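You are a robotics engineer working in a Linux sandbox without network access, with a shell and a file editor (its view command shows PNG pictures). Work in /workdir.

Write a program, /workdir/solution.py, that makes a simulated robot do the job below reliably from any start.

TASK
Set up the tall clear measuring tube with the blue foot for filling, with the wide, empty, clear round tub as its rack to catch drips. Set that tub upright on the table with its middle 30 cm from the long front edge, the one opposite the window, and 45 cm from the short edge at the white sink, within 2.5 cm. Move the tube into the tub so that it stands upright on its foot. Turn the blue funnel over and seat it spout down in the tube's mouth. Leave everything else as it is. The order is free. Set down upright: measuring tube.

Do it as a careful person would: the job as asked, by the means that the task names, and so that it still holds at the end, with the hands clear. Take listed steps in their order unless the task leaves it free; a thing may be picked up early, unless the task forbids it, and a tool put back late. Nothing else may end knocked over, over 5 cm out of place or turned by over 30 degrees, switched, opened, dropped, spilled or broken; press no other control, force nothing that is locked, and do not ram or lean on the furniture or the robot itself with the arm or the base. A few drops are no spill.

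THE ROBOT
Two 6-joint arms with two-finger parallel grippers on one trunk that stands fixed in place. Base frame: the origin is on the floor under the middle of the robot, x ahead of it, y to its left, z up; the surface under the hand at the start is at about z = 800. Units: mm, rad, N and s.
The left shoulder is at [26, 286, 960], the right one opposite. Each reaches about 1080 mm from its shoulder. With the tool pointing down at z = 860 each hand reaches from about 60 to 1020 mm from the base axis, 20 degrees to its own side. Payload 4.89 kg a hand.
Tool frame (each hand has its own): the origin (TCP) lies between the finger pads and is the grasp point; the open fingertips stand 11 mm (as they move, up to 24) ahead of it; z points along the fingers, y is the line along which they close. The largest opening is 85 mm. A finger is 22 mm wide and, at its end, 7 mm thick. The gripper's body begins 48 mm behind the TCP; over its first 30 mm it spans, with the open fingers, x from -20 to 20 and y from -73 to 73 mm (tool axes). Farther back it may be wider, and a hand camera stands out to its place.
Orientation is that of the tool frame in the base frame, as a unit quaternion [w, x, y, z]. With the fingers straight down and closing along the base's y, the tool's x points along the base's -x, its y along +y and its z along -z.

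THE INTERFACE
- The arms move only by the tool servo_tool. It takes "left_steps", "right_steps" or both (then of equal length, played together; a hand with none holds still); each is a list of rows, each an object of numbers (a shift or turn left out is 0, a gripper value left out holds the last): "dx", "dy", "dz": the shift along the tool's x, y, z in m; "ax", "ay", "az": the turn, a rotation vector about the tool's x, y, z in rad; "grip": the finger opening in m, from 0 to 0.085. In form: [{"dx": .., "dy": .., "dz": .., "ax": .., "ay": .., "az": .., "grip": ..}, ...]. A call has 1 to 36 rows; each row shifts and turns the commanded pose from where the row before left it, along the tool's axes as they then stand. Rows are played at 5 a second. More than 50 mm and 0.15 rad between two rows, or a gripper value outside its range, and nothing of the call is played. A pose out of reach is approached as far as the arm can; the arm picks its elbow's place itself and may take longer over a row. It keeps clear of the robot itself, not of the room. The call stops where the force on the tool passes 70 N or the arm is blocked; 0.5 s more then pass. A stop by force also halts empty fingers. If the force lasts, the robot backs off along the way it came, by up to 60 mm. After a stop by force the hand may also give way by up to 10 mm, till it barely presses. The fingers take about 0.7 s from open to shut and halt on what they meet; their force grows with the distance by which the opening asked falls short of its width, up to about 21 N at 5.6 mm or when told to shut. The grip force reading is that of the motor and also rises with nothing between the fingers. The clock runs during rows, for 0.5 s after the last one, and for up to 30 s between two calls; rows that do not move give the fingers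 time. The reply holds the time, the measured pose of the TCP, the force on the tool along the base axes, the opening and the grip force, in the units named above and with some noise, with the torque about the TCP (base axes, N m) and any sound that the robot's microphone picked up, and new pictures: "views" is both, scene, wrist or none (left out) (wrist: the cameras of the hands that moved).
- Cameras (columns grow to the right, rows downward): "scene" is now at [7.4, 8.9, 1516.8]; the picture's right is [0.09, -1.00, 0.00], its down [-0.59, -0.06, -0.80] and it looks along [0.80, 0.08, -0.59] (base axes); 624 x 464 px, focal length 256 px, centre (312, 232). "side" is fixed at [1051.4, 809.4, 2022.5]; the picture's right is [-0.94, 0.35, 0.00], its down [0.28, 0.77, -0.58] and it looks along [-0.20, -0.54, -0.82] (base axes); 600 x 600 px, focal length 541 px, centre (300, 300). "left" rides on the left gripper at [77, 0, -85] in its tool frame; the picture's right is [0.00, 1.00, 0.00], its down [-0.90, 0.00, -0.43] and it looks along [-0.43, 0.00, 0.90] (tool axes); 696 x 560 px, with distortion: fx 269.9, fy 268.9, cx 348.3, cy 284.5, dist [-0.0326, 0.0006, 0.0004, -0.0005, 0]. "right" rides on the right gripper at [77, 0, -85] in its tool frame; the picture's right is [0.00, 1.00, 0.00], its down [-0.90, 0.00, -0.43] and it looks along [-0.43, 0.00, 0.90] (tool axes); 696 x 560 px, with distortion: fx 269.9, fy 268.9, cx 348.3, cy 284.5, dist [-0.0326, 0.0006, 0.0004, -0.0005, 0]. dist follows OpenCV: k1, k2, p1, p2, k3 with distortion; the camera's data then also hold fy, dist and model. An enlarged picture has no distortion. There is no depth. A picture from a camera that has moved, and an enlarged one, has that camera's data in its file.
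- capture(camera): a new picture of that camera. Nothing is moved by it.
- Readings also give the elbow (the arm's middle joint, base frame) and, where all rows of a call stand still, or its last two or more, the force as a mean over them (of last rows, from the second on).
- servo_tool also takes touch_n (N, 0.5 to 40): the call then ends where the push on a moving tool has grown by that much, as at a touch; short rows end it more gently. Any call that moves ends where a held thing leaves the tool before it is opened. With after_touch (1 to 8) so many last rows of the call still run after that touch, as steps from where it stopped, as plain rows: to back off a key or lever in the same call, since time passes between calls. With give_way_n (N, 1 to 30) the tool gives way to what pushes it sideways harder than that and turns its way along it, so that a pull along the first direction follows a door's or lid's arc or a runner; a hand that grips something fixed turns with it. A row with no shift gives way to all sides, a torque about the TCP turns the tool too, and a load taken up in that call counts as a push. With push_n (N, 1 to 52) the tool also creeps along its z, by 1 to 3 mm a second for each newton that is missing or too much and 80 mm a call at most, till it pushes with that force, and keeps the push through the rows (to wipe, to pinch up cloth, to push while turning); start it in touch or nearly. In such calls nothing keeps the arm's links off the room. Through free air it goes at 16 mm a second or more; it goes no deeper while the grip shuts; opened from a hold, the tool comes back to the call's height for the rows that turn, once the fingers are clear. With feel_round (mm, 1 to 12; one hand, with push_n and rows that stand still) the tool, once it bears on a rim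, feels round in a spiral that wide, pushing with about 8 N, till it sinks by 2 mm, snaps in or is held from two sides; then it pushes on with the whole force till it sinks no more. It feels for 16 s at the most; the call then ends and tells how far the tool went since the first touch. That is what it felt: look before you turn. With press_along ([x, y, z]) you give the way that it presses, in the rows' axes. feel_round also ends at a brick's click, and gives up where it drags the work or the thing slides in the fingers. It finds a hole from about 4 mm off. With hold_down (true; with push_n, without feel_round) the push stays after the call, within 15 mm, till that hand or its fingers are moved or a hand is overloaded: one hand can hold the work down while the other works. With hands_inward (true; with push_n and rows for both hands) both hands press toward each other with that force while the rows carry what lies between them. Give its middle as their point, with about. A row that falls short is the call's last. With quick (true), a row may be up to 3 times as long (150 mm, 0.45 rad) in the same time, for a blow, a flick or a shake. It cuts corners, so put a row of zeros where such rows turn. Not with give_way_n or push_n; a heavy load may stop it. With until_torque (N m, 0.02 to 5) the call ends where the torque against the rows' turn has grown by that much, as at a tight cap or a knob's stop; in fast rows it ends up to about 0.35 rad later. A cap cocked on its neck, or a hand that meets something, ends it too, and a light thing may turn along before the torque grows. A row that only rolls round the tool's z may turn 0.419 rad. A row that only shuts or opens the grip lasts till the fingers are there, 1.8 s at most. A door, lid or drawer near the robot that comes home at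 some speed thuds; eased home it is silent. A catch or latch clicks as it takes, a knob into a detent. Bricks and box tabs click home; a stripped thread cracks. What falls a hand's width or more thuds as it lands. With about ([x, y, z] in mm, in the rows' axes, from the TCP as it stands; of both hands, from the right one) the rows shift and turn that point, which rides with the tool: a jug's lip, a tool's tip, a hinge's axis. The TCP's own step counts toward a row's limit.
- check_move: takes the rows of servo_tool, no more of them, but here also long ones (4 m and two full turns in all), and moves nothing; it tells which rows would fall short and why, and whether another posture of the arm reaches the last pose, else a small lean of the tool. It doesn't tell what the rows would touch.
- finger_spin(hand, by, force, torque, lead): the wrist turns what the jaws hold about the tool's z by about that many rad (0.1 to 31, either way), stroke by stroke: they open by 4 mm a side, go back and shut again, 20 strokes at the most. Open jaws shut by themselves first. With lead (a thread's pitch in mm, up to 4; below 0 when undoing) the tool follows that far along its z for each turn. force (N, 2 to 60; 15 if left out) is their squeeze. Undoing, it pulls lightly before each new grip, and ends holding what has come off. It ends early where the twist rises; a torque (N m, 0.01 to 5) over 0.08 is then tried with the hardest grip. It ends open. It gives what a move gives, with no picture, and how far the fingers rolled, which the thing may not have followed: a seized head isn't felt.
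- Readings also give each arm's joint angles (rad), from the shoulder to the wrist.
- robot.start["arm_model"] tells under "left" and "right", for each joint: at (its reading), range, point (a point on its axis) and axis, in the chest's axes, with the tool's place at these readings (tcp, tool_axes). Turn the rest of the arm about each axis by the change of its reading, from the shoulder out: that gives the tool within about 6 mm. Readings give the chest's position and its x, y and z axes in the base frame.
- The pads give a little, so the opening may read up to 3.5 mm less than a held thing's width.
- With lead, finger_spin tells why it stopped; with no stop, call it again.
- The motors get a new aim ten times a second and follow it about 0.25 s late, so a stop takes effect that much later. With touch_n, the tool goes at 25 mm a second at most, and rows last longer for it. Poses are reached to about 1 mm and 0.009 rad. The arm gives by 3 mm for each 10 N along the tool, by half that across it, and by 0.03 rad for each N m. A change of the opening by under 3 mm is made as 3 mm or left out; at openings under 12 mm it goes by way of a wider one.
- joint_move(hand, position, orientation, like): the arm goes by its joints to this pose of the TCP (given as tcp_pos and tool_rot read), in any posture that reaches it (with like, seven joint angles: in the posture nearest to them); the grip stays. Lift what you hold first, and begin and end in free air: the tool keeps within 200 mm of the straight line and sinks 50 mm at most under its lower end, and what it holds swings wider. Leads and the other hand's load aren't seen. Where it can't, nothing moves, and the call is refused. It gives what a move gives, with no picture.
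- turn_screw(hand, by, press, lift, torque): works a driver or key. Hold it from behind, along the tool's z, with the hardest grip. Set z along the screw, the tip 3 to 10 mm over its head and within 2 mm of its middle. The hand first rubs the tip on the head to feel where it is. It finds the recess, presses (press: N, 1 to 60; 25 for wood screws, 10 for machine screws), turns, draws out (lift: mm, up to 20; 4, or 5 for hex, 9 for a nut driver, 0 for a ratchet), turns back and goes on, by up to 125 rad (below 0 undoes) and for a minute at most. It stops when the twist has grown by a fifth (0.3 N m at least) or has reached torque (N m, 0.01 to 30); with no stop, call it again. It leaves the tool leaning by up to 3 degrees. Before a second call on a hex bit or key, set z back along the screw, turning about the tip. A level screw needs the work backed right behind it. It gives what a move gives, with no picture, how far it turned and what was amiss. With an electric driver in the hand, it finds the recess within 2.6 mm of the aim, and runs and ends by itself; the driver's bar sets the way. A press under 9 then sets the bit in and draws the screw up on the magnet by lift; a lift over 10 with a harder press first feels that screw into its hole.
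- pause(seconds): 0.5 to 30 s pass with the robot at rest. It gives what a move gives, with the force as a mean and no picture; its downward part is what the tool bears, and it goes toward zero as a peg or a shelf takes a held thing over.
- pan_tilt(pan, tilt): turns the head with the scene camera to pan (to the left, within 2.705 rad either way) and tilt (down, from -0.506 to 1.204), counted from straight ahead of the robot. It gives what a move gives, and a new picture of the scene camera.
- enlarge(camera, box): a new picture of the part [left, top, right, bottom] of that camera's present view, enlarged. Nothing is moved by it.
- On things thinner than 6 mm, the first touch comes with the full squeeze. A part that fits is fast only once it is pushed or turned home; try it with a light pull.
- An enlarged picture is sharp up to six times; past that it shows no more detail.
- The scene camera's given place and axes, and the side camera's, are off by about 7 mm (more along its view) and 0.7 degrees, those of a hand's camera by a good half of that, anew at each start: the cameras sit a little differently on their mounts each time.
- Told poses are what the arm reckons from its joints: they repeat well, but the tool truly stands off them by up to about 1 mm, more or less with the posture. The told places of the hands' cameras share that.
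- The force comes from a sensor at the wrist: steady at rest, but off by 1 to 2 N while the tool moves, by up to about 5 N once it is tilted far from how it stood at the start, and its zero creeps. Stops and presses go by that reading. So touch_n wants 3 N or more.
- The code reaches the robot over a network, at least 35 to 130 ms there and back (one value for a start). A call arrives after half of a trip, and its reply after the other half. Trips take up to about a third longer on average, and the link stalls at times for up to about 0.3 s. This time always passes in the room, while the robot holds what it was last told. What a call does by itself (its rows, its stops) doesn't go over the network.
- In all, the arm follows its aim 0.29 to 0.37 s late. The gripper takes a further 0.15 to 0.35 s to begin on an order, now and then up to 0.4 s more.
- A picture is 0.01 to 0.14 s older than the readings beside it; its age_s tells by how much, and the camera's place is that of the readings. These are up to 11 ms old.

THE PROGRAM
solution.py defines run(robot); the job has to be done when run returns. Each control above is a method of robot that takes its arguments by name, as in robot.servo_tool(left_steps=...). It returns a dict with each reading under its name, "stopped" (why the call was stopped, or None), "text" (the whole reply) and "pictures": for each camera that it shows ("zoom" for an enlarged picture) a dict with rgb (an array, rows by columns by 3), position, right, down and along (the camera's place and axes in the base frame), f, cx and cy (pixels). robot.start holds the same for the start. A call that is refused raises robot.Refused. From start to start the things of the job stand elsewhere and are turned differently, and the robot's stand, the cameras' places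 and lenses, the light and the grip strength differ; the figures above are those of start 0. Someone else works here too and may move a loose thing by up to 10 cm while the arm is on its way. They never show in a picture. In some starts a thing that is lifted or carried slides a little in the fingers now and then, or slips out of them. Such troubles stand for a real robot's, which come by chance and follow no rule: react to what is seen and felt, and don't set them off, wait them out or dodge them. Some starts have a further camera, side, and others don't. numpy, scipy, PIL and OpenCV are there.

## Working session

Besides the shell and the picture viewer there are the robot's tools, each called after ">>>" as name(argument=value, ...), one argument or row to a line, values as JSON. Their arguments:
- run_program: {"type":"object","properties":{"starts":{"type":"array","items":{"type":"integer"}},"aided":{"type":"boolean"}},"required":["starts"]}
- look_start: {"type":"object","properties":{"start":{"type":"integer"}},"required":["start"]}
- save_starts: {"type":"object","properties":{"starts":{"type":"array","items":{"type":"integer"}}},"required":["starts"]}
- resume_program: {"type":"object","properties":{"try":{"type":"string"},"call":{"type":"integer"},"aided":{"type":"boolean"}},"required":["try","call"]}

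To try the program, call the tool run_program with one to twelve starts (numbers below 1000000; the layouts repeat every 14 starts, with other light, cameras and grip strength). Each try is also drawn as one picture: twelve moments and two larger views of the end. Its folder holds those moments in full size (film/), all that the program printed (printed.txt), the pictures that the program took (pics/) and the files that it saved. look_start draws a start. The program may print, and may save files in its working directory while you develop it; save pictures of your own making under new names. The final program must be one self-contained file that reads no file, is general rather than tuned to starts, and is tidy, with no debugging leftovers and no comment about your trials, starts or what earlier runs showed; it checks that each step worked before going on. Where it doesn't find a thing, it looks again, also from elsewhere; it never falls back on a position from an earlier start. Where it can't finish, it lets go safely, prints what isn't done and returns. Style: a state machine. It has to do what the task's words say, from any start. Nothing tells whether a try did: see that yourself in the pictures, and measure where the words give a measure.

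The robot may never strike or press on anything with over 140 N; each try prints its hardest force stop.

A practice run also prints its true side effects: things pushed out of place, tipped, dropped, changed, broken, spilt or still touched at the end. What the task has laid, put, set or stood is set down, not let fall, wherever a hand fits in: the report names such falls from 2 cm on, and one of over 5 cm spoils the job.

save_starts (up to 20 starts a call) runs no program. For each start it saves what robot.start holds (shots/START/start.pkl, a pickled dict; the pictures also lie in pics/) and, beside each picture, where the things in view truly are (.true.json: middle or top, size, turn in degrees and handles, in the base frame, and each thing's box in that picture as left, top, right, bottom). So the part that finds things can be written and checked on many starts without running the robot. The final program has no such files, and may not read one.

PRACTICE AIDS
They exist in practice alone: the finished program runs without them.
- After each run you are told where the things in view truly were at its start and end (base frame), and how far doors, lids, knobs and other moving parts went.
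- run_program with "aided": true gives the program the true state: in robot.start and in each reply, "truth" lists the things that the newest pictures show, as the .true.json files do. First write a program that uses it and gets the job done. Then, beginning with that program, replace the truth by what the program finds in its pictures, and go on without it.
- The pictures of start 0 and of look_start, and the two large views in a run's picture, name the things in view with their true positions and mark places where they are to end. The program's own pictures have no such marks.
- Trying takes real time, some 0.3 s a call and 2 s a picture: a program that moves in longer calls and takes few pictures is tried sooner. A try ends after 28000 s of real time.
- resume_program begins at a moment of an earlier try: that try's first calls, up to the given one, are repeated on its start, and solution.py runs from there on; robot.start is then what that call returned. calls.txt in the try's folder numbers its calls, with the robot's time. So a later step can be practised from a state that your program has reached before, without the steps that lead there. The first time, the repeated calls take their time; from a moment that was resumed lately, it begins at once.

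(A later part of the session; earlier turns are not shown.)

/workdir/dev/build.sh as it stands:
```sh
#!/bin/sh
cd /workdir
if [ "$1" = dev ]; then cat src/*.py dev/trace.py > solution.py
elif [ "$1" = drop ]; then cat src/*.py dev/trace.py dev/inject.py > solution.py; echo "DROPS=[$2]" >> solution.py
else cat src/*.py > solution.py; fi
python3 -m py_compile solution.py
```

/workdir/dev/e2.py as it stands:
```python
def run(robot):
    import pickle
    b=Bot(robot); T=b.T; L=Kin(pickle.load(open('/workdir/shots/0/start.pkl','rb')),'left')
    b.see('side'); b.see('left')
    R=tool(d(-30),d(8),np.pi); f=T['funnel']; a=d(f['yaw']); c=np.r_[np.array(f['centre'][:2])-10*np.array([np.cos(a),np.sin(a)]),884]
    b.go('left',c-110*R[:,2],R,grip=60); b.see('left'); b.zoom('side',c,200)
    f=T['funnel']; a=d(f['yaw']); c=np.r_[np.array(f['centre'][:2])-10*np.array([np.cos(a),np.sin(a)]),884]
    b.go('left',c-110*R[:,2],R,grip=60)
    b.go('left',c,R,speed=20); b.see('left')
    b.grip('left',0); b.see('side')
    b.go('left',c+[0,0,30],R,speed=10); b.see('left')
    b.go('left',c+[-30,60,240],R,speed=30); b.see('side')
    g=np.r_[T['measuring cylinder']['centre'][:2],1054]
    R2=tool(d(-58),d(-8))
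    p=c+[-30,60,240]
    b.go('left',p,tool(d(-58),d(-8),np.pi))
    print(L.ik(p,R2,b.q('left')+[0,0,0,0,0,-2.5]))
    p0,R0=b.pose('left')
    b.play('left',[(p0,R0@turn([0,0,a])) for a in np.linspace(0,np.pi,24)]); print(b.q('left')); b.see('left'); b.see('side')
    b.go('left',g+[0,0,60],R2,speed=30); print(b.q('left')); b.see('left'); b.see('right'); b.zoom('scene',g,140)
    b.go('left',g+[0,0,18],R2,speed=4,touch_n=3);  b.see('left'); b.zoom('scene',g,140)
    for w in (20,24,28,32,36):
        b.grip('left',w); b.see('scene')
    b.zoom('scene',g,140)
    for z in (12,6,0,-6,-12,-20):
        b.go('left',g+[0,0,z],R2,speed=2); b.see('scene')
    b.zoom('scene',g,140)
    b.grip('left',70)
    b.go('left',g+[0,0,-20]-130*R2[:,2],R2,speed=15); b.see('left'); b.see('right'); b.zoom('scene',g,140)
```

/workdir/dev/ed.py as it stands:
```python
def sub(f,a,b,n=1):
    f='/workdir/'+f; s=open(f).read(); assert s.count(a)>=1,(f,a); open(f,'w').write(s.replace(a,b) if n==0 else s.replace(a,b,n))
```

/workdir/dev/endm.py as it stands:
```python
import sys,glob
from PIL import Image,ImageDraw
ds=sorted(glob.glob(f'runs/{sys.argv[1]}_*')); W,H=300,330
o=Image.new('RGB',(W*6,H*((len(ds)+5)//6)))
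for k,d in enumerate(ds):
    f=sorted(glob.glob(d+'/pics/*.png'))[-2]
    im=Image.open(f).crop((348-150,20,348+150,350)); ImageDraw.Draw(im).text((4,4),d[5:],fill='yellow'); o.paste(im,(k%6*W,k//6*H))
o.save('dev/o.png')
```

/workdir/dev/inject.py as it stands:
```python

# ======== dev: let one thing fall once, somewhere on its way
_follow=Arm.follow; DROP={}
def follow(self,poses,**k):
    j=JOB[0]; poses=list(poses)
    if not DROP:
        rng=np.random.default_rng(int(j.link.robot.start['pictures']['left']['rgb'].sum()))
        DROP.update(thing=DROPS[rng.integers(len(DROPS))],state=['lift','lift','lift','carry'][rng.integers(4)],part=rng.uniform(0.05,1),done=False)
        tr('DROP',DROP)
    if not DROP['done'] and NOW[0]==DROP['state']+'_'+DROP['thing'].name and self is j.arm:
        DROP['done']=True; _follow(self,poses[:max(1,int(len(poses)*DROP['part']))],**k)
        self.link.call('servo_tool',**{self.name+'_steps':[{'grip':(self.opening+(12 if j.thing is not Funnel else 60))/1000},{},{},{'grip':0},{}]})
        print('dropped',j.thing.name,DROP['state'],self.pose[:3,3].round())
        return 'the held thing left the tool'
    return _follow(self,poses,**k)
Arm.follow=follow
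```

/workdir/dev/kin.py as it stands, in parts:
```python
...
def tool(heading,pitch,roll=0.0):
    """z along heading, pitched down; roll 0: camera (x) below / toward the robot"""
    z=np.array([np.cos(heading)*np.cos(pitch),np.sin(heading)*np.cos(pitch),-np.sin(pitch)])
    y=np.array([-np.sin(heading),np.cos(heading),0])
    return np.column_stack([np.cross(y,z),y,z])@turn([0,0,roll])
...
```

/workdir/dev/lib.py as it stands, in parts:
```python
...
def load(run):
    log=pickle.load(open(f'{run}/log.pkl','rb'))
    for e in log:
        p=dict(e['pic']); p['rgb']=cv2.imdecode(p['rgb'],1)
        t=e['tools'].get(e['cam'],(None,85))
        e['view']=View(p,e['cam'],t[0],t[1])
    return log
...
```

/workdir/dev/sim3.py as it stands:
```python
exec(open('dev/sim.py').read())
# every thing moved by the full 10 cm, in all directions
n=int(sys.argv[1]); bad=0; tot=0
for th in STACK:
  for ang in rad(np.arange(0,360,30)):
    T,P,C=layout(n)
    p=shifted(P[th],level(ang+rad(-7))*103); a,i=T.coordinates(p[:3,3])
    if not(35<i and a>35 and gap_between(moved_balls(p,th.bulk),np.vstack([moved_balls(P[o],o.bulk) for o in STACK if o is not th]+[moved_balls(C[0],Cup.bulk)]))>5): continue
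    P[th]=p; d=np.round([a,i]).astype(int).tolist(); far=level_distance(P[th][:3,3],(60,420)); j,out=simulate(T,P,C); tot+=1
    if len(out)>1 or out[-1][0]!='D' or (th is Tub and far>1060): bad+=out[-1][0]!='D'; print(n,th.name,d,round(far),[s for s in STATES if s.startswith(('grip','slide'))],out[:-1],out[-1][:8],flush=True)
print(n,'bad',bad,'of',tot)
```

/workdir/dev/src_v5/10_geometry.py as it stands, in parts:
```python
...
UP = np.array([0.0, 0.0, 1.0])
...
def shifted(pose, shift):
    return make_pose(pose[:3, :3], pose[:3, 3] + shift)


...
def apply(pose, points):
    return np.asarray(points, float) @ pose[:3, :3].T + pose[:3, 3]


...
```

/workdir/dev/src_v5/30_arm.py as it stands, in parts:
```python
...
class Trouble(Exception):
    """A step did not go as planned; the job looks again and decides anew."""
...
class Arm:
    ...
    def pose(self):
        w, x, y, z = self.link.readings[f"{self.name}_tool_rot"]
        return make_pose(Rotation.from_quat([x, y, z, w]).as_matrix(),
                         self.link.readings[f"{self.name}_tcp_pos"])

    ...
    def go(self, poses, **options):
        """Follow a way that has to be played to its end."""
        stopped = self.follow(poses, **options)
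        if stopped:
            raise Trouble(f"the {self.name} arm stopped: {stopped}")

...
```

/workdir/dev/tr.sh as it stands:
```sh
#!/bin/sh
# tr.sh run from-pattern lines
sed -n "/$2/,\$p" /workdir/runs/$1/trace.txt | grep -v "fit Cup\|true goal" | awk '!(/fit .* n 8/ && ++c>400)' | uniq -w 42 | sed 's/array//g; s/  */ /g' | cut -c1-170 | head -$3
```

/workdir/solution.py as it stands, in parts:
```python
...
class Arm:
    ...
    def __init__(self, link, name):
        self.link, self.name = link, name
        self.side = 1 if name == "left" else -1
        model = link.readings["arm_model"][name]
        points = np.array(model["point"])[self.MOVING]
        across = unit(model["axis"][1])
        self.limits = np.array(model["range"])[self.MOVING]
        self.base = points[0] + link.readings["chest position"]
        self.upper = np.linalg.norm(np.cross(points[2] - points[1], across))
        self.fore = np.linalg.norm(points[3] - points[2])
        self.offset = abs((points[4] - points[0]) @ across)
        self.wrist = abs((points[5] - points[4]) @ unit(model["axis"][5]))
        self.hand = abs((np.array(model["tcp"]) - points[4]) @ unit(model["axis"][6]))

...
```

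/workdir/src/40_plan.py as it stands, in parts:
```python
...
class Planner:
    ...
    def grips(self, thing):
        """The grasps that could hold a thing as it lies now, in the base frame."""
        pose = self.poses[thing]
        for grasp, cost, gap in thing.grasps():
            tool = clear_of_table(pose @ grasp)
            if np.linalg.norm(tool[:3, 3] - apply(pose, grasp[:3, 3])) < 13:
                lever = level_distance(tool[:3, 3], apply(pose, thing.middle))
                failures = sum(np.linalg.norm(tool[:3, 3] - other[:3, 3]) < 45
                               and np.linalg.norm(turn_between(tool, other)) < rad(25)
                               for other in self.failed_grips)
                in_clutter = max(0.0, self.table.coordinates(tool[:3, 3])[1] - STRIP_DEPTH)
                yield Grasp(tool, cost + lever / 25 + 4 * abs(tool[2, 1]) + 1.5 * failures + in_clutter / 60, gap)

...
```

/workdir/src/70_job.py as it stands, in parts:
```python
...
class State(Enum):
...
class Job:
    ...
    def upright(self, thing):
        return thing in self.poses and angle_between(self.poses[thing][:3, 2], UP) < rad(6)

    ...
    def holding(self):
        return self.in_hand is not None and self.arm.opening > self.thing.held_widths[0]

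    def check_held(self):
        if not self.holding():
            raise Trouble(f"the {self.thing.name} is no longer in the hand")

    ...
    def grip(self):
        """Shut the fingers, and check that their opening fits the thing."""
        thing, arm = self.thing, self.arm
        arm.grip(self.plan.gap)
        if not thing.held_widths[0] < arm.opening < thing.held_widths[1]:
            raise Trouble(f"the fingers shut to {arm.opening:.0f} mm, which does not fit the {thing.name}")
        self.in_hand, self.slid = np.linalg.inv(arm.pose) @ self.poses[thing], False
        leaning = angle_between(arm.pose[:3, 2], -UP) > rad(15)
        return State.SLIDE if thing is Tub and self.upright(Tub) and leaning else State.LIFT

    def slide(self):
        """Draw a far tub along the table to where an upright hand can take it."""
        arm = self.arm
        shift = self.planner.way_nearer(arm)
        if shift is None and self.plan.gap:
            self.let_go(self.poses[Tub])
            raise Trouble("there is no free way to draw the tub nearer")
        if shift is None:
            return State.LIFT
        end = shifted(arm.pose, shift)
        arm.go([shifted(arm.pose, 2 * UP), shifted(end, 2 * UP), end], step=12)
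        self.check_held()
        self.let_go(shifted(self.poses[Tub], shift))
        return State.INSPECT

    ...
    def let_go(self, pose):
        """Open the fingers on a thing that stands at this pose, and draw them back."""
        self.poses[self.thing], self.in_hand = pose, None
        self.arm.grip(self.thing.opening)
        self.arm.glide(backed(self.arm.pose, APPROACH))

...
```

```bash
cd /workdir && python3 - <<'EOF'
exec(open('dev/ed.py').read())
sub('src/70_job.py','''        self.in_hand, self.slid = np.linalg.inv(arm.pose) @ self.poses[thing], False
''','''        if self.plan.gap:
            return State.SLIDE
        self.in_hand, self.slid = np.linalg.inv(arm.pose) @ self.poses[thing], False
''')
sub('src/70_job.py','''        if shift is None and self.plan.gap:
            self.let_go(self.poses[Tub])
            raise Trouble("there is no free way to draw the tub nearer")
        if shift is None:
            return State.LIFT
''','''        if shift is None:
            if self.holding():
                return State.LIFT
            raise Trouble("there is no free way to draw the tub nearer")
''')
sub('src/70_job.py','''        arm.go([shifted(arm.pose, 2 * UP), shifted(end, 2 * UP), end], step=12)
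        self.check_held()
''','''        arm.go([shifted(arm.pose, 2 * UP), shifted(end, 2 * UP), end], step=12)
''')
sub('src/40_plan.py','''        """The grasps that could hold a thing as it lies now, in the base frame."""
''','''        """The grasps, in the base frame, that suit a thing as it lies now. Loose ones need it upright."""
''')
sub('src/40_plan.py','''            if np.linalg.norm(tool[:3, 3] - apply(pose, grasp[:3, 3])) < 13:
''','''            if np.linalg.norm(tool[:3, 3] - apply(pose, grasp[:3, 3])) < 13 and (not gap or pose[2, 2] > 0.99):
''')
EOF
diff -r dev/src_v5 src; awk 'length>115' src/*.py
export OMP_NUM_THREADS=1 OPENBLAS_NUM_THREADS=1; for n in 7 11; do python3 dev/sim3.py $n > /tmp/s3_$n.txt 2>&1 & done; wait; cat /tmp/s3_7.txt /tmp/s3_11.txt | cut -c1-220
```

```text
diff -r dev/src_v5/20_things.py src/20_things.py
18a19,21
> # A tool pose that grips a thing, its cost, and the gap that the fingers keep if they are not to squeeze.
> Grasp = namedtuple("Grasp", "tool cost gap", defaults=[0.0])
> 
33c36
<         """Pinches of the rim along the sloping wall, with their costs.
---
>         """Pinches of the rim, best straight down the sloping wall.
35c38,40
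<         A leaning hand reaches farther but holds worse, and its camera should then be on the upper side.
---
>         A hand that leans along the wall reaches farther but holds worse, and its camera should then be on the
>         upper side. One that slants across the wall reaches farthest; a squeeze would then tip the tub up, so the
>         fingers close loosely, which is enough to draw it along.
37,38c42,43
<         slope, leans = rad(8), rad([0, -20, 20, -35, 35, -48, 48, -58, 58])
<         for angle, side, lean in itertools.product(HEADINGS, (1, -1), leans):
---
>         slope = rad(8)
>         for angle, side in itertools.product(HEADINGS, (1, -1)):
42,44c47,54
<             axes = np.column_stack([np.cross(y, z), y, z]) @ turn([0, lean, 0])
<             cost = 3 + 4 * abs(lean) + 2 * (axes[2, 0] < 0) if lean else 0.0
<             yield make_pose(axes, 74 * out + (85 if lean else 80) * UP), cost
---
>             straight = np.column_stack([np.cross(y, z), y, z])
>             yield Grasp(make_pose(straight, 74 * out + 80 * UP), 0.0)
>             for lean in rad([-20, 20, -35, 35, -48, 48, -58, 58]):
>                 axes = straight @ turn([0, lean, 0])
>                 yield Grasp(make_pose(axes, 74 * out + 85 * UP), 3 + 4 * abs(lean) + 2 * (axes[2, 0] < 0))
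>             for slant in rad([30, 37, 45]):
>                 axes = straight @ turn([side * slant, 0, 0])
>                 yield Grasp(make_pose(axes, 74 * out + 80 * UP), 8 + 6 * slant, gap=20.0)
61c71
<         """Grips with their costs. The best slant toward the foot, so that the hand's camera sees it."""
---
>         """Grips across the tube. The best slant toward the foot, so that the hand's camera sees it."""
66c76
<             yield make_pose(tool_axes(angle, rad(pitch), camera_up), height * UP), cost
---
>             yield Grasp(make_pose(tool_axes(angle, rad(pitch), camera_up), height * UP), cost)
86c96
<             yield make_pose(tool_axes(angle, rad(pitch), True), Funnel.grip_height * UP), cost
---
>             yield Grasp(make_pose(tool_axes(angle, rad(pitch), True), Funnel.grip_height * UP), cost)
diff -r dev/src_v5/40_plan.py src/40_plan.py
5c5
< Plan = namedtuple("Plan", "arm flipped tool")
---
> Plan = namedtuple("Plan", "arm flipped tool gap")
94c94
<         """The tool poses that could hold a thing as it lies now, with their costs."""
---
>         """The grasps, in the base frame, that suit a thing as it lies now. Loose ones need it upright."""
96c96
<         for grasp, cost in thing.grasps():
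---
>         for grasp, cost, gap in thing.grasps():
98c98
<             if np.linalg.norm(tool[:3, 3] - apply(pose, grasp[:3, 3])) < 13:
---
>             if np.linalg.norm(tool[:3, 3] - apply(pose, grasp[:3, 3])) < 13 and (not gap or pose[2, 2] > 0.99):
104c104
<                 yield tool, cost + lever / 25 + 4 * abs(tool[2, 1]) + 1.5 * failures + in_clutter / 60
---
>                 yield Grasp(tool, cost + lever / 25 + 4 * abs(tool[2, 1]) + 1.5 * failures + in_clutter / 60, gap)
111c111
<             for tool, cost in grips:
---
>             for tool, cost, gap in grips:
115c115
<                     options.append((cost + strain + 0.7 * (flipped != arm.flipped), Plan(arm, flipped, tool)))
---
>                     options.append((cost + strain + 0.7 * (flipped != arm.flipped), Plan(arm, flipped, tool, gap)))
diff -r dev/src_v5/70_job.py src/70_job.py
299c299
<         arm.grip(0)
---
>         arm.grip(self.plan.gap)
301a302,303
>         if self.plan.gap:
>             return State.SLIDE
311c313,315
<             return State.LIFT
---
>             if self.holding():
>                 return State.LIFT
>             raise Trouble("there is no free way to draw the tub nearer")
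314d317
<         self.check_held()
7 tub [921, 249] 1130 ['grip:lu p45 c0', 'slide', 'grip:lu p82 c-0', 'grip:ru p45 c-45', 'grip:lf p8 c82'] [] Done: th
7 tub [953, 207] 1117 ['grip:lu p45 c0', 'slide', 'grip:lu p82 c-0', 'grip:ru p45 c-45', 'grip:lf p8 c82'] [] Done: th
7 tub [960, 154] 1082 ['grip:lu p41 c47', 'slide', 'grip:lu p82 c-0', 'grip:ru p45 c-45', 'grip:lf p8 c82'] [] Done: th
7 tub [819, 263] 1083 ['grip:lu p41 c47', 'slide', 'grip:lu p82 c0', 'grip:ru p45 c-45', 'grip:lf p8 c82'] [] Done: th
7 tub [872, 270] 1118 ['grip:lu p45 c0', 'slide', 'grip:lu p82 c-0', 'grip:ru p45 c-45', 'grip:lf p8 c82'] [] Done: th
7 bad 0 of 30
11 tub [1004, 200] 1109 ['grip:lu p52 c0', 'slide', 'grip:lu p82 c0', 'grip:lu p45 c-45', 'grip:lf p8 c82'] [] Done: th
11 tub [1036, 158] 1102 ['grip:lu p32 c57', 'slide', 'grip:lu p82 c0', 'grip:lu p45 c-45', 'grip:lf p8 c82'] [] Done: th
11 tub [1042, 105] 1072 ['grip:lu p41 c47', 'slide', 'grip:lu p82 c-0', 'grip:lu p45 c-45', 'grip:lf p8 c82'] [] Done: th
11 tub [955, 221] 1091 ['grip:lu p32 c57', 'slide', 'grip:lu p82 c-0', 'grip:lu p45 c-45', 'grip:lf p8 c82'] [] Done: th
11 bad 0 of 29
```

```bash
cd /workdir && dev/build.sh dev && python3 - <<'EOF'
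import pickle
s=pickle.load(open('/workdir/shots/0/start.pkl','rb'))
open('solution.py','a').write('ARM_MODEL='+repr(s['arm_model'])+'\n')
EOF
python3 -m py_compile solution.py
```

```text
(no output)
```

>>> resume_program(
  try="026_start7007",
  call=32,
  aided=true,
)

```text
start 7007: the program ran to its end; ended at 308 s after 135 calls; force stops 0; side effects: none; picture: runs/031_start7007/film.png
truly, at the start (base frame, mm): clean dye tub middle [1079.0, 290.0, 846.0], turned 32.0 degrees; mixing area top [1174.0, -127.0, 800.0], turned -135.0 degrees; measuring cylinder middle [568.0, -245.0, 925.0], turned 159.0 degrees; funnel middle [916.0, 151.0, 862.0], turned -141.0 degrees
truly, at the end (base frame, mm): clean dye tub middle [885.0, -86.0, 846.0], turned 14.0 degrees; mixing area top [1174.0, -127.0, 800.0], turned -135.0 degrees; measuring cylinder middle [883.0, -85.0, 929.0], turned 177.0 degrees; funnel middle [885.0, -76.0, 1060.0], turned 78.0 degrees
truly, parts that move: kettle lid turns from 0 (shut) to 82 (open) degrees: -0 at the start, -0 to -0 on the way, -0 at the end; kitchen scale tare button slides from 0 (shut) to 2 (open) mm: -0 at the start, -0 to -0 on the way, -0 at the end; plant sprayer trigger turns from 0 (shut) to 20 (open) degrees: -0 at the start, -0 to -0 on the way, -0 at the end
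Done: the tub is at its place, with the tube in it and the funnel seated.
```

```bash
cd /workdir && dev/tr.sh 031_start7007 grip_tub 26; dev/build.sh && echo truth: $(grep -c truth solution.py) files: $(grep -c "open(\|pickle\|imwrite" solution.py) long: $(awk 'length>115' solution.py | wc -l) && md5sum solution.py && cp solution.py dev/sol_final_032.py
```

```text
grip_tub call 30 t 119.4 ('left', False, 44.5)
 truth tub [1162.0, 301.0, 848.0] yaw 32.0 tilt 2 [798.0, 897.0]
slide_tub call 31 t 121.5 ('left', False, 20.3)
 truth tub [990.0, 316.0, 847.0] yaw 32.0 tilt 1 [799.0, 896.0]
 truth tub [990.0, 316.0, 846.0] yaw 32.0 tilt 0 [800.0, 892.0]
inspect_tub call 34 t 129.6 ('left', False, 44.5)
 fit Tub pic 14 n 2 q 0.99 seen 242 pos [988.7 316.9 800. ] d [-0.9 -0.2 0. ] tilt 0.0
 poses [('tub', ([988.7, 316.9, 800. ]), 0), ('tube', ([ 568.1, -244.6, 800. ]), 0), ('funnel', ([923.7, 158.9, 800. ]), 0)] goal [883.6 -86. 800. ] cups 1
choose_tub call 40 t 144.6 None
approach_tub call 40 t 144.6 None
 fit Tub pic 15 n 1 q 1.00 seen 121 pos [988. 317.2 800. ] d [-0.7 0.3 0. ] tilt 0.0
 fit Tub pic 16 n 1 q 0.97 seen 109 pos [988.6 316.2 800. ] d [-0.1 -0.7 0. ] tilt 0.0
 fit Tub pic 17 n 1 q 1.00 seen 102 pos [988.4 316.8 800. ] d [-0.2 0.5 0. ] tilt 0.0
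 fit Tub pic 18 n 1 q 1.00 seen 100 pos [988.4 316.8 800. ] d [-0.2 0.6 0. ] tilt 0.0
 fit Tub pic 19 n 1 q 0.97 seen 80 pos [988.8 316.8 800. ] d [0.2 0.6 0. ] tilt 0.0
grip_tub call 51 t 158.6 ('left', False, 44.5)
 truth tub [989.0, 316.0, 846.0] yaw 32.0 tilt 0 [800.0, 892.0]
lift_tub call 52 t 160.6 ('left', False, 13.6)
 truth tub [989.0, 316.0, 914.0] yaw 32.0 tilt 0 [868.0, 961.0]
 held Tub pic 20 n 1 q 0.98 seen 75 lead [986.9 317.7 869.2] d [-1.2 1.3 0.8] turn 0.4
carry_tub call 54 t 162.7 ('left', False, 13.6)
 truth tub [886.0, -87.0, 907.0] yaw 14.0 tilt 0 [860.0, 954.0]
aim_tub call 55 t 167.4 ('left', False, 13.6)
 truth tub [886.0, -86.0, 907.0] yaw 14.0 tilt 0 [860.0, 954.0]
 held Tub pic 22 n 2 q 0.87 seen 132 lead [885.5 -87.9 861.4] d [-0.3 -1.5 0.3] turn 1.3
 truth tub [883.0, -85.0, 865.0] yaw 14.0 tilt 0 [818.0, 912.0]
truth: 0 files: 0 long: 0
a8c2ebcefddb8895dfaff1c5661de7fc  solution.py
```

>>> run_program(
  starts=[8400,8401,8402,8403,8404,8405,8406,8407,8408,8409,8410,8411],
)

```text
start 8400: the program ran to its end; ended at 208 s after 113 calls; force stops 0; side effects: none; picture: runs/032_start8400/film.png
truly, at the start (base frame, mm): clean dye tub middle [797.0, 207.0, 846.0], turned -139.0 degrees; mixing area top [1103.0, -127.0, 800.0], turned -135.0 degrees; measuring cylinder middle [574.0, -164.0, 925.0], turned -106.0 degrees; funnel middle [649.0, 55.0, 862.0], turned -22.0 degrees
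truly, at the end (base frame, mm): clean dye tub middle [810.0, -88.0, 846.0], turned -116.0 degrees; mixing area top [1103.0, -127.0, 800.0], turned -135.0 degrees; measuring cylinder middle [811.0, -88.0, 929.0], turned -95.0 degrees; funnel middle [803.0, -95.0, 1061.0], turned -136.0 degrees
truly, parts that move: kitchen scale tare button slides from 0 (shut) to 2 (open) mm: -0 at the start, -0 to -0 on the way, -0 at the end; kettle lid turns from 0 (shut) to 82 (open) degrees: -0 at the start, -0 to -0 on the way, -0 at the end; plant sprayer trigger turns from 0 (shut) to 20 (open) degrees: -0 at the start, -0 to -0 on the way, -0 at the end
Done: the tub is at its place, with the tube in it and the funnel seated.

start 8401: the program ran to its end; ended at 276 s after 149 calls; force stops 0; side effects: none; picture: runs/032_start8401/film.png
truly, at the start (base frame, mm): clean dye tub middle [833.0, 187.0, 846.0], turned 138.0 degrees; mixing area top [1103.0, -127.0, 800.0], turned -135.0 degrees; measuring cylinder middle [519.0, -122.0, 925.0], turned 46.0 degrees; funnel middle [682.0, 53.0, 862.0], turned 40.0 degrees
truly, at the end (base frame, mm): clean dye tub middle [812.0, -86.0, 846.0], turned 172.0 degrees; mixing area top [1103.0, -127.0, 800.0], turned -135.0 degrees; measuring cylinder middle [811.0, -84.0, 929.0], turned 28.0 degrees; funnel middle [801.0, -83.0, 1060.0], turned 171.0 degrees
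truly, parts that move: kitchen scale tare button slides from 0 (shut) to 2 (open) mm: -0 at the start, -0 to -0 on the way, -0 at the end; kettle lid turns from 0 (shut) to 82 (open) degrees: -0 at the start, -0 to -0 on the way, -0 at the end; plant sprayer trigger turns from 0 (shut) to 20 (open) degrees: -0 at the start, -0 to -0 on the way, -0 at the end
lift: the left arm stopped: stopped in row 7 (left hand): the held thing left the tool; the commanded pose is now the measured one
Done: the tub is at its place, with the tube in it and the funnel seated.

start 8402: the program ran to its end; ended at 208 s after 113 calls; force stops 0; side effects: none; picture: runs/032_start8402/film.png
truly, at the start (base frame, mm): clean dye tub middle [1016.0, 296.0, 846.0], turned -129.0 degrees; mixing area top [1103.0, -127.0, 800.0], turned -135.0 degrees; measuring cylinder middle [441.0, -192.0, 925.0], turned 26.0 degrees; funnel middle [662.0, 36.0, 862.0], turned -176.0 degrees
truly, at the end (base frame, mm): clean dye tub middle [814.0, -89.0, 846.0], turned 178.0 degrees; mixing area top [1103.0, -127.0, 800.0], turned -135.0 degrees; measuring cylinder middle [816.0, -88.0, 929.0], turned 38.0 degrees; funnel middle [825.0, -84.0, 1061.0], turned 23.0 degrees
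truly, parts that move: kitchen scale tare button slides from 0 (shut) to 2 (open) mm: -0 at the start, -0 to -0 on the way, -0 at the end; kettle lid turns from 0 (shut) to 82 (open) degrees: -0 at the start, -0 to -0 on the way, -0 at the end; plant sprayer trigger turns from 0 (shut) to 20 (open) degrees: -0 at the start, -0 to -0 on the way, -0 at the end
Done: the tub is at its place, with the tube in it and the funnel seated.

start 8403: the program ran to its end; ended at 202 s after 113 calls; force stops 0; side effects: none; picture: runs/032_start8403/film.png
truly, at the start (base frame, mm): clean dye tub middle [968.0, 381.0, 846.0], turned 16.0 degrees; mixing area top [1068.0, -163.0, 800.0], turned -135.0 degrees; measuring cylinder middle [444.0, -198.0, 925.0], turned 159.0 degrees; funnel middle [677.0, 47.0, 862.0], turned 39.0 degrees
truly, at the end (base frame, mm): clean dye tub middle [776.0, -122.0, 846.0], turned -34.0 degrees; mixing area top [1068.0, -163.0, 800.0], turned -135.0 degrees; measuring cylinder middle [777.0, -122.0, 929.0], turned -177.0 degrees; funnel middle [767.0, -120.0, 1060.0], turned 169.0 degrees
truly, parts that move: kitchen scale tare button slides from 0 (shut) to 2 (open) mm: -0 at the start, -0 to -0 on the way, -0 at the end; kettle lid turns from 0 (shut) to 82 (open) degrees: -0 at the start, -0 to -0 on the way, -0 at the end; plant sprayer trigger turns from 0 (shut) to 20 (open) degrees: -0 at the start, -0 to -0 on the way, -0 at the end
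Done: the tub is at its place, with the tube in it and the funnel seated.

start 8404: the program ran to its end; ended at 211 s after 115 calls; force stops 0; side effects: none; picture: runs/032_start8404/film.png
truly, at the start (base frame, mm): clean dye tub middle [840.0, 289.0, 846.0], turned -48.0 degrees; mixing area top [1068.0, -162.0, 800.0], turned -135.0 degrees; measuring cylinder middle [386.0, -188.0, 925.0], turned 3.0 degrees; funnel middle [726.0, 95.0, 862.0], turned 102.0 degrees
truly, at the end (base frame, mm): clean dye tub middle [780.0, -124.0, 846.0], turned -35.0 degrees; mixing area top [1068.0, -162.0, 800.0], turned -135.0 degrees; measuring cylinder middle [780.0, -122.0, 929.0], turned 15.0 degrees; funnel middle [770.0, -124.0, 1061.0], turned -174.0 degrees
truly, parts that move: kitchen scale tare button slides from 0 (shut) to 2 (open) mm: -0 at the start, -0 to -0 on the way, -0 at the end; kettle lid turns from 0 (shut) to 82 (open) degrees: -0 at the start, -0 to -0 on the way, -0 at the end; plant sprayer trigger turns from 0 (shut) to 20 (open) degrees: -0 at the start, -0 to -0 on the way, -0 at the end
Done: the tub is at its place, with the tube in it and the funnel seated.

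start 8405: the program ran to its end; ended at 201 s after 113 calls; force stops 0; side effects: none; picture: runs/032_start8405/film.png
truly, at the start (base frame, mm): clean dye tub middle [917.0, 294.0, 846.0], turned 149.0 degrees; mixing area top [1068.0, -162.0, 800.0], turned -135.0 degrees; measuring cylinder middle [533.0, -256.0, 925.0], turned -6.0 degrees; funnel middle [688.0, 57.0, 862.0], turned 101.0 degrees
truly, at the end (base frame, mm): clean dye tub middle [782.0, -122.0, 846.0], turned 170.0 degrees; mixing area top [1068.0, -162.0, 800.0], turned -135.0 degrees; measuring cylinder middle [783.0, -122.0, 929.0], turned 9.0 degrees; funnel middle [781.0, -112.0, 1060.0], turned 101.0 degrees
truly, parts that move: kitchen scale tare button slides from 0 (shut) to 2 (open) mm: -0 at the start, -0 to -0 on the way, -0 at the end; kettle lid turns from 0 (shut) to 82 (open) degrees: -0 at the start, -0 to -0 on the way, -0 at the end; plant sprayer trigger turns from 0 (shut) to 20 (open) degrees: -0 at the start, -0 to -0 on the way, -0 at the end
Done: the tub is at its place, with the tube in it and the funnel seated.

start 8406: the program ran to its end; ended at 208 s after 113 calls; force stops 0; side effects: none; picture: runs/032_start8406/film.png
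truly, at the start (base frame, mm): clean dye tub middle [929.0, 252.0, 846.0], turned -110.0 degrees; mixing area top [1068.0, -92.0, 800.0], turned -135.0 degrees; measuring cylinder middle [479.0, -210.0, 925.0], turned 54.0 degrees; funnel middle [682.0, 191.0, 862.0], turned -132.0 degrees
truly, at the end (base frame, mm): clean dye tub middle [778.0, -50.0, 846.0], turned -146.0 degrees; mixing area top [1068.0, -92.0, 800.0], turned -135.0 degrees; measuring cylinder middle [779.0, -47.0, 929.0], turned 76.0 degrees; funnel middle [789.0, -49.0, 1061.0], turned -12.0 degrees
truly, parts that move: kitchen scale tare button slides from 0 (shut) to 2 (open) mm: -0 at the start, -0 to -0 on the way, -0 at the end; kettle lid turns from 0 (shut) to 82 (open) degrees: -0 at the start, -0 to -0 on the way, -0 at the end; plant sprayer trigger turns from 0 (shut) to 20 (open) degrees: -0 at the start, -0 to -0 on the way, -0 at the end
Done: the tub is at its place, with the tube in it and the funnel seated.

start 8407: the program ran to its end; ended at 266 s after 136 calls; force stops 0; side effects: none; picture: runs/032_start8407/film.png
truly, at the start (base frame, mm): clean dye tub middle [1079.0, 290.0, 846.0], turned 32.0 degrees; mixing area top [1174.0, -127.0, 800.0], turned -135.0 degrees; measuring cylinder middle [568.0, -245.0, 925.0], turned 159.0 degrees; funnel middle [916.0, 151.0, 862.0], turned -141.0 degrees
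truly, at the end (base frame, mm): clean dye tub middle [884.0, -86.0, 846.0], turned 16.0 degrees; mixing area top [1174.0, -127.0, 800.0], turned -135.0 degrees; measuring cylinder middle [882.0, -85.0, 929.0], turned 177.0 degrees; funnel middle [884.0, -76.0, 1060.0], turned 79.0 degrees
truly, parts that move: kettle lid turns from 0 (shut) to 82 (open) degrees: -0 at the start, -0 to -0 on the way, -0 at the end; kitchen scale tare button slides from 0 (shut) to 2 (open) mm: -0 at the start, -0 to -0 on the way, -0 at the end; plant sprayer trigger turns from 0 (shut) to 20 (open) degrees: -0 at the start, -0 to -0 on the way, -0 at the end
Done: the tub is at its place, with the tube in it and the funnel seated.

start 8408: the program ran to its end; ended at 206 s after 113 calls; force stops 0; side effects: none; picture: runs/032_start8408/film.png
truly, at the start (base frame, mm): clean dye tub middle [996.0, 282.0, 846.0], turned -165.0 degrees; mixing area top [1068.0, -162.0, 800.0], turned -135.0 degrees; measuring cylinder middle [575.0, -104.0, 925.0], turned 51.0 degrees; funnel middle [627.0, 60.0, 862.0], turned -66.0 degrees
truly, at the end (base frame, mm): clean dye tub middle [777.0, -124.0, 846.0], turned 157.0 degrees; mixing area top [1068.0, -162.0, 800.0], turned -135.0 degrees; measuring cylinder middle [777.0, -122.0, 929.0], turned 60.0 degrees; funnel middle [778.0, -132.0, 1061.0], turned -84.0 degrees
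truly, parts that move: kitchen scale tare button slides from 0 (shut) to 2 (open) mm: -0 at the start, -0 to -0 on the way, -0 at the end; kettle lid turns from 0 (shut) to 82 (open) degrees: -0 at the start, -0 to -0 on the way, -0 at the end; plant sprayer trigger turns from 0 (shut) to 20 (open) degrees: -0 at the start, -0 to -0 on the way, -0 at the end
Done: the tub is at its place, with the tube in it and the funnel seated.

start 8409: the program ran to its end; ended at 265 s after 143 calls; force stops 0; side effects: none; picture: runs/032_start8409/film.png
truly, at the start (base frame, mm): clean dye tub middle [870.0, 330.0, 846.0], turned -162.0 degrees; mixing area top [1068.0, -92.0, 800.0], turned -135.0 degrees; measuring cylinder middle [555.0, -203.0, 925.0], turned -139.0 degrees; funnel middle [660.0, 167.0, 862.0], turned -120.0 degrees
truly, at the end (base frame, mm): clean dye tub middle [776.0, -53.0, 846.0], turned -151.0 degrees; mixing area top [1068.0, -92.0, 800.0], turned -135.0 degrees; measuring cylinder middle [777.0, -53.0, 929.0], turned -117.0 degrees; funnel middle [787.0, -56.0, 1061.0], turned -21.0 degrees
truly, parts that move: kitchen scale tare button slides from 0 (shut) to 2 (open) mm: -0 at the start, -0 to -0 on the way, -0 at the end; kettle lid turns from 0 (shut) to 82 (open) degrees: -0 at the start, -0 to -0 on the way, -0 at the end; plant sprayer trigger turns from 0 (shut) to 20 (open) degrees: -0 at the start, -0 to -0 on the way, -0 at the end
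approach: the funnel is not seen where it should be
Done: the tub is at its place, with the tube in it and the funnel seated.

start 8410: the program ran to its end; ended at 202 s after 113 calls; force stops 0; side effects: none; picture: runs/032_start8410/film.png
truly, at the start (base frame, mm): clean dye tub middle [779.0, -8.0, 846.0], turned 4.0 degrees; mixing area top [1032.0, -127.0, 800.0], turned -135.0 degrees; measuring cylinder middle [542.0, -109.0, 925.0], turned -38.0 degrees; funnel middle [590.0, 85.0, 862.0], turned 56.0 degrees
truly, at the end (base frame, mm): clean dye tub middle [738.0, -88.0, 846.0], turned -24.0 degrees; mixing area top [1032.0, -127.0, 800.0], turned -135.0 degrees; measuring cylinder middle [735.0, -87.0, 929.0], turned -32.0 degrees; funnel middle [729.0, -80.0, 1060.0], turned 129.0 degrees
truly, parts that move: kitchen scale tare button slides from 0 (shut) to 2 (open) mm: -0 at the start, -0 to -0 on the way, -0 at the end; kettle lid turns from 0 (shut) to 82 (open) degrees: -0 at the start, -0 to -0 on the way, -0 at the end; plant sprayer trigger turns from 0 (shut) to 20 (open) degrees: -0 at the start, -0 to -0 on the way, -0 at the end
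Done: the tub is at its place, with the tube in it and the funnel seated.

start 8411: the program ran to its end; ended at 296 s after 159 calls; force stops 0; side effects: none; picture: runs/032_start8411/film.png
truly, at the start (base frame, mm): clean dye tub middle [1067.0, 418.0, 846.0], turned 69.0 degrees; mixing area top [1138.0, -92.0, 800.0], turned -135.0 degrees; measuring cylinder middle [675.0, 6.0, 925.0], turned -171.0 degrees; funnel middle [823.0, 235.0, 862.0], turned -41.0 degrees
truly, at the end (base frame, mm): clean dye tub middle [846.0, -47.0, 846.0], turned -3.0 degrees; mixing area top [1138.0, -92.0, 800.0], turned -135.0 degrees; measuring cylinder middle [846.0, -46.0, 929.0], turned -176.0 degrees; funnel middle [844.0, -56.0, 1061.0], turned -104.0 degrees
truly, parts that move: kettle lid turns from 0 (shut) to 82 (open) degrees: -0 at the start, -0 to -0 on the way, -0 at the end; kitchen scale tare button slides from 0 (shut) to 2 (open) mm: -0 at the start, -0 to -0 on the way, -0 at the end; plant sprayer trigger turns from 0 (shut) to 20 (open) degrees: -0 at the start, -0 to -0 on the way, -0 at the end
approach: the funnel is not seen where it should be
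Done: the tub is at its place, with the tube in it and the funnel seated.
```

```bash
cd /workdir && python3 dev/endm.py 032 && grep -n "" runs/032_start8401/calls.txt | sed -n '58,75p' | cut -c1-80; ls runs/032_start8401/pics | wc -l
```

```text
58:58 107.0 s servo_tool
59:59 107.2 s capture
60:60 108.9 s servo_tool
61:61 109.0 s capture
62:62 111.1 s servo_tool
63:63 113.6 s servo_tool
64:64 115.8 s pause
65:65 118.0 s servo_tool
66:66 120.4 s servo_tool
67:67 121.8 s servo_tool
68:68 125.5 s servo_tool
69:69 128.3 s servo_tool
70:70 128.5 s capture
71:71 131.4 s servo_tool
72:72 131.6 s capture
73:73 134.8 s servo_tool
74:74 134.9 s capture
75:75 139.0 s servo_tool
122
```

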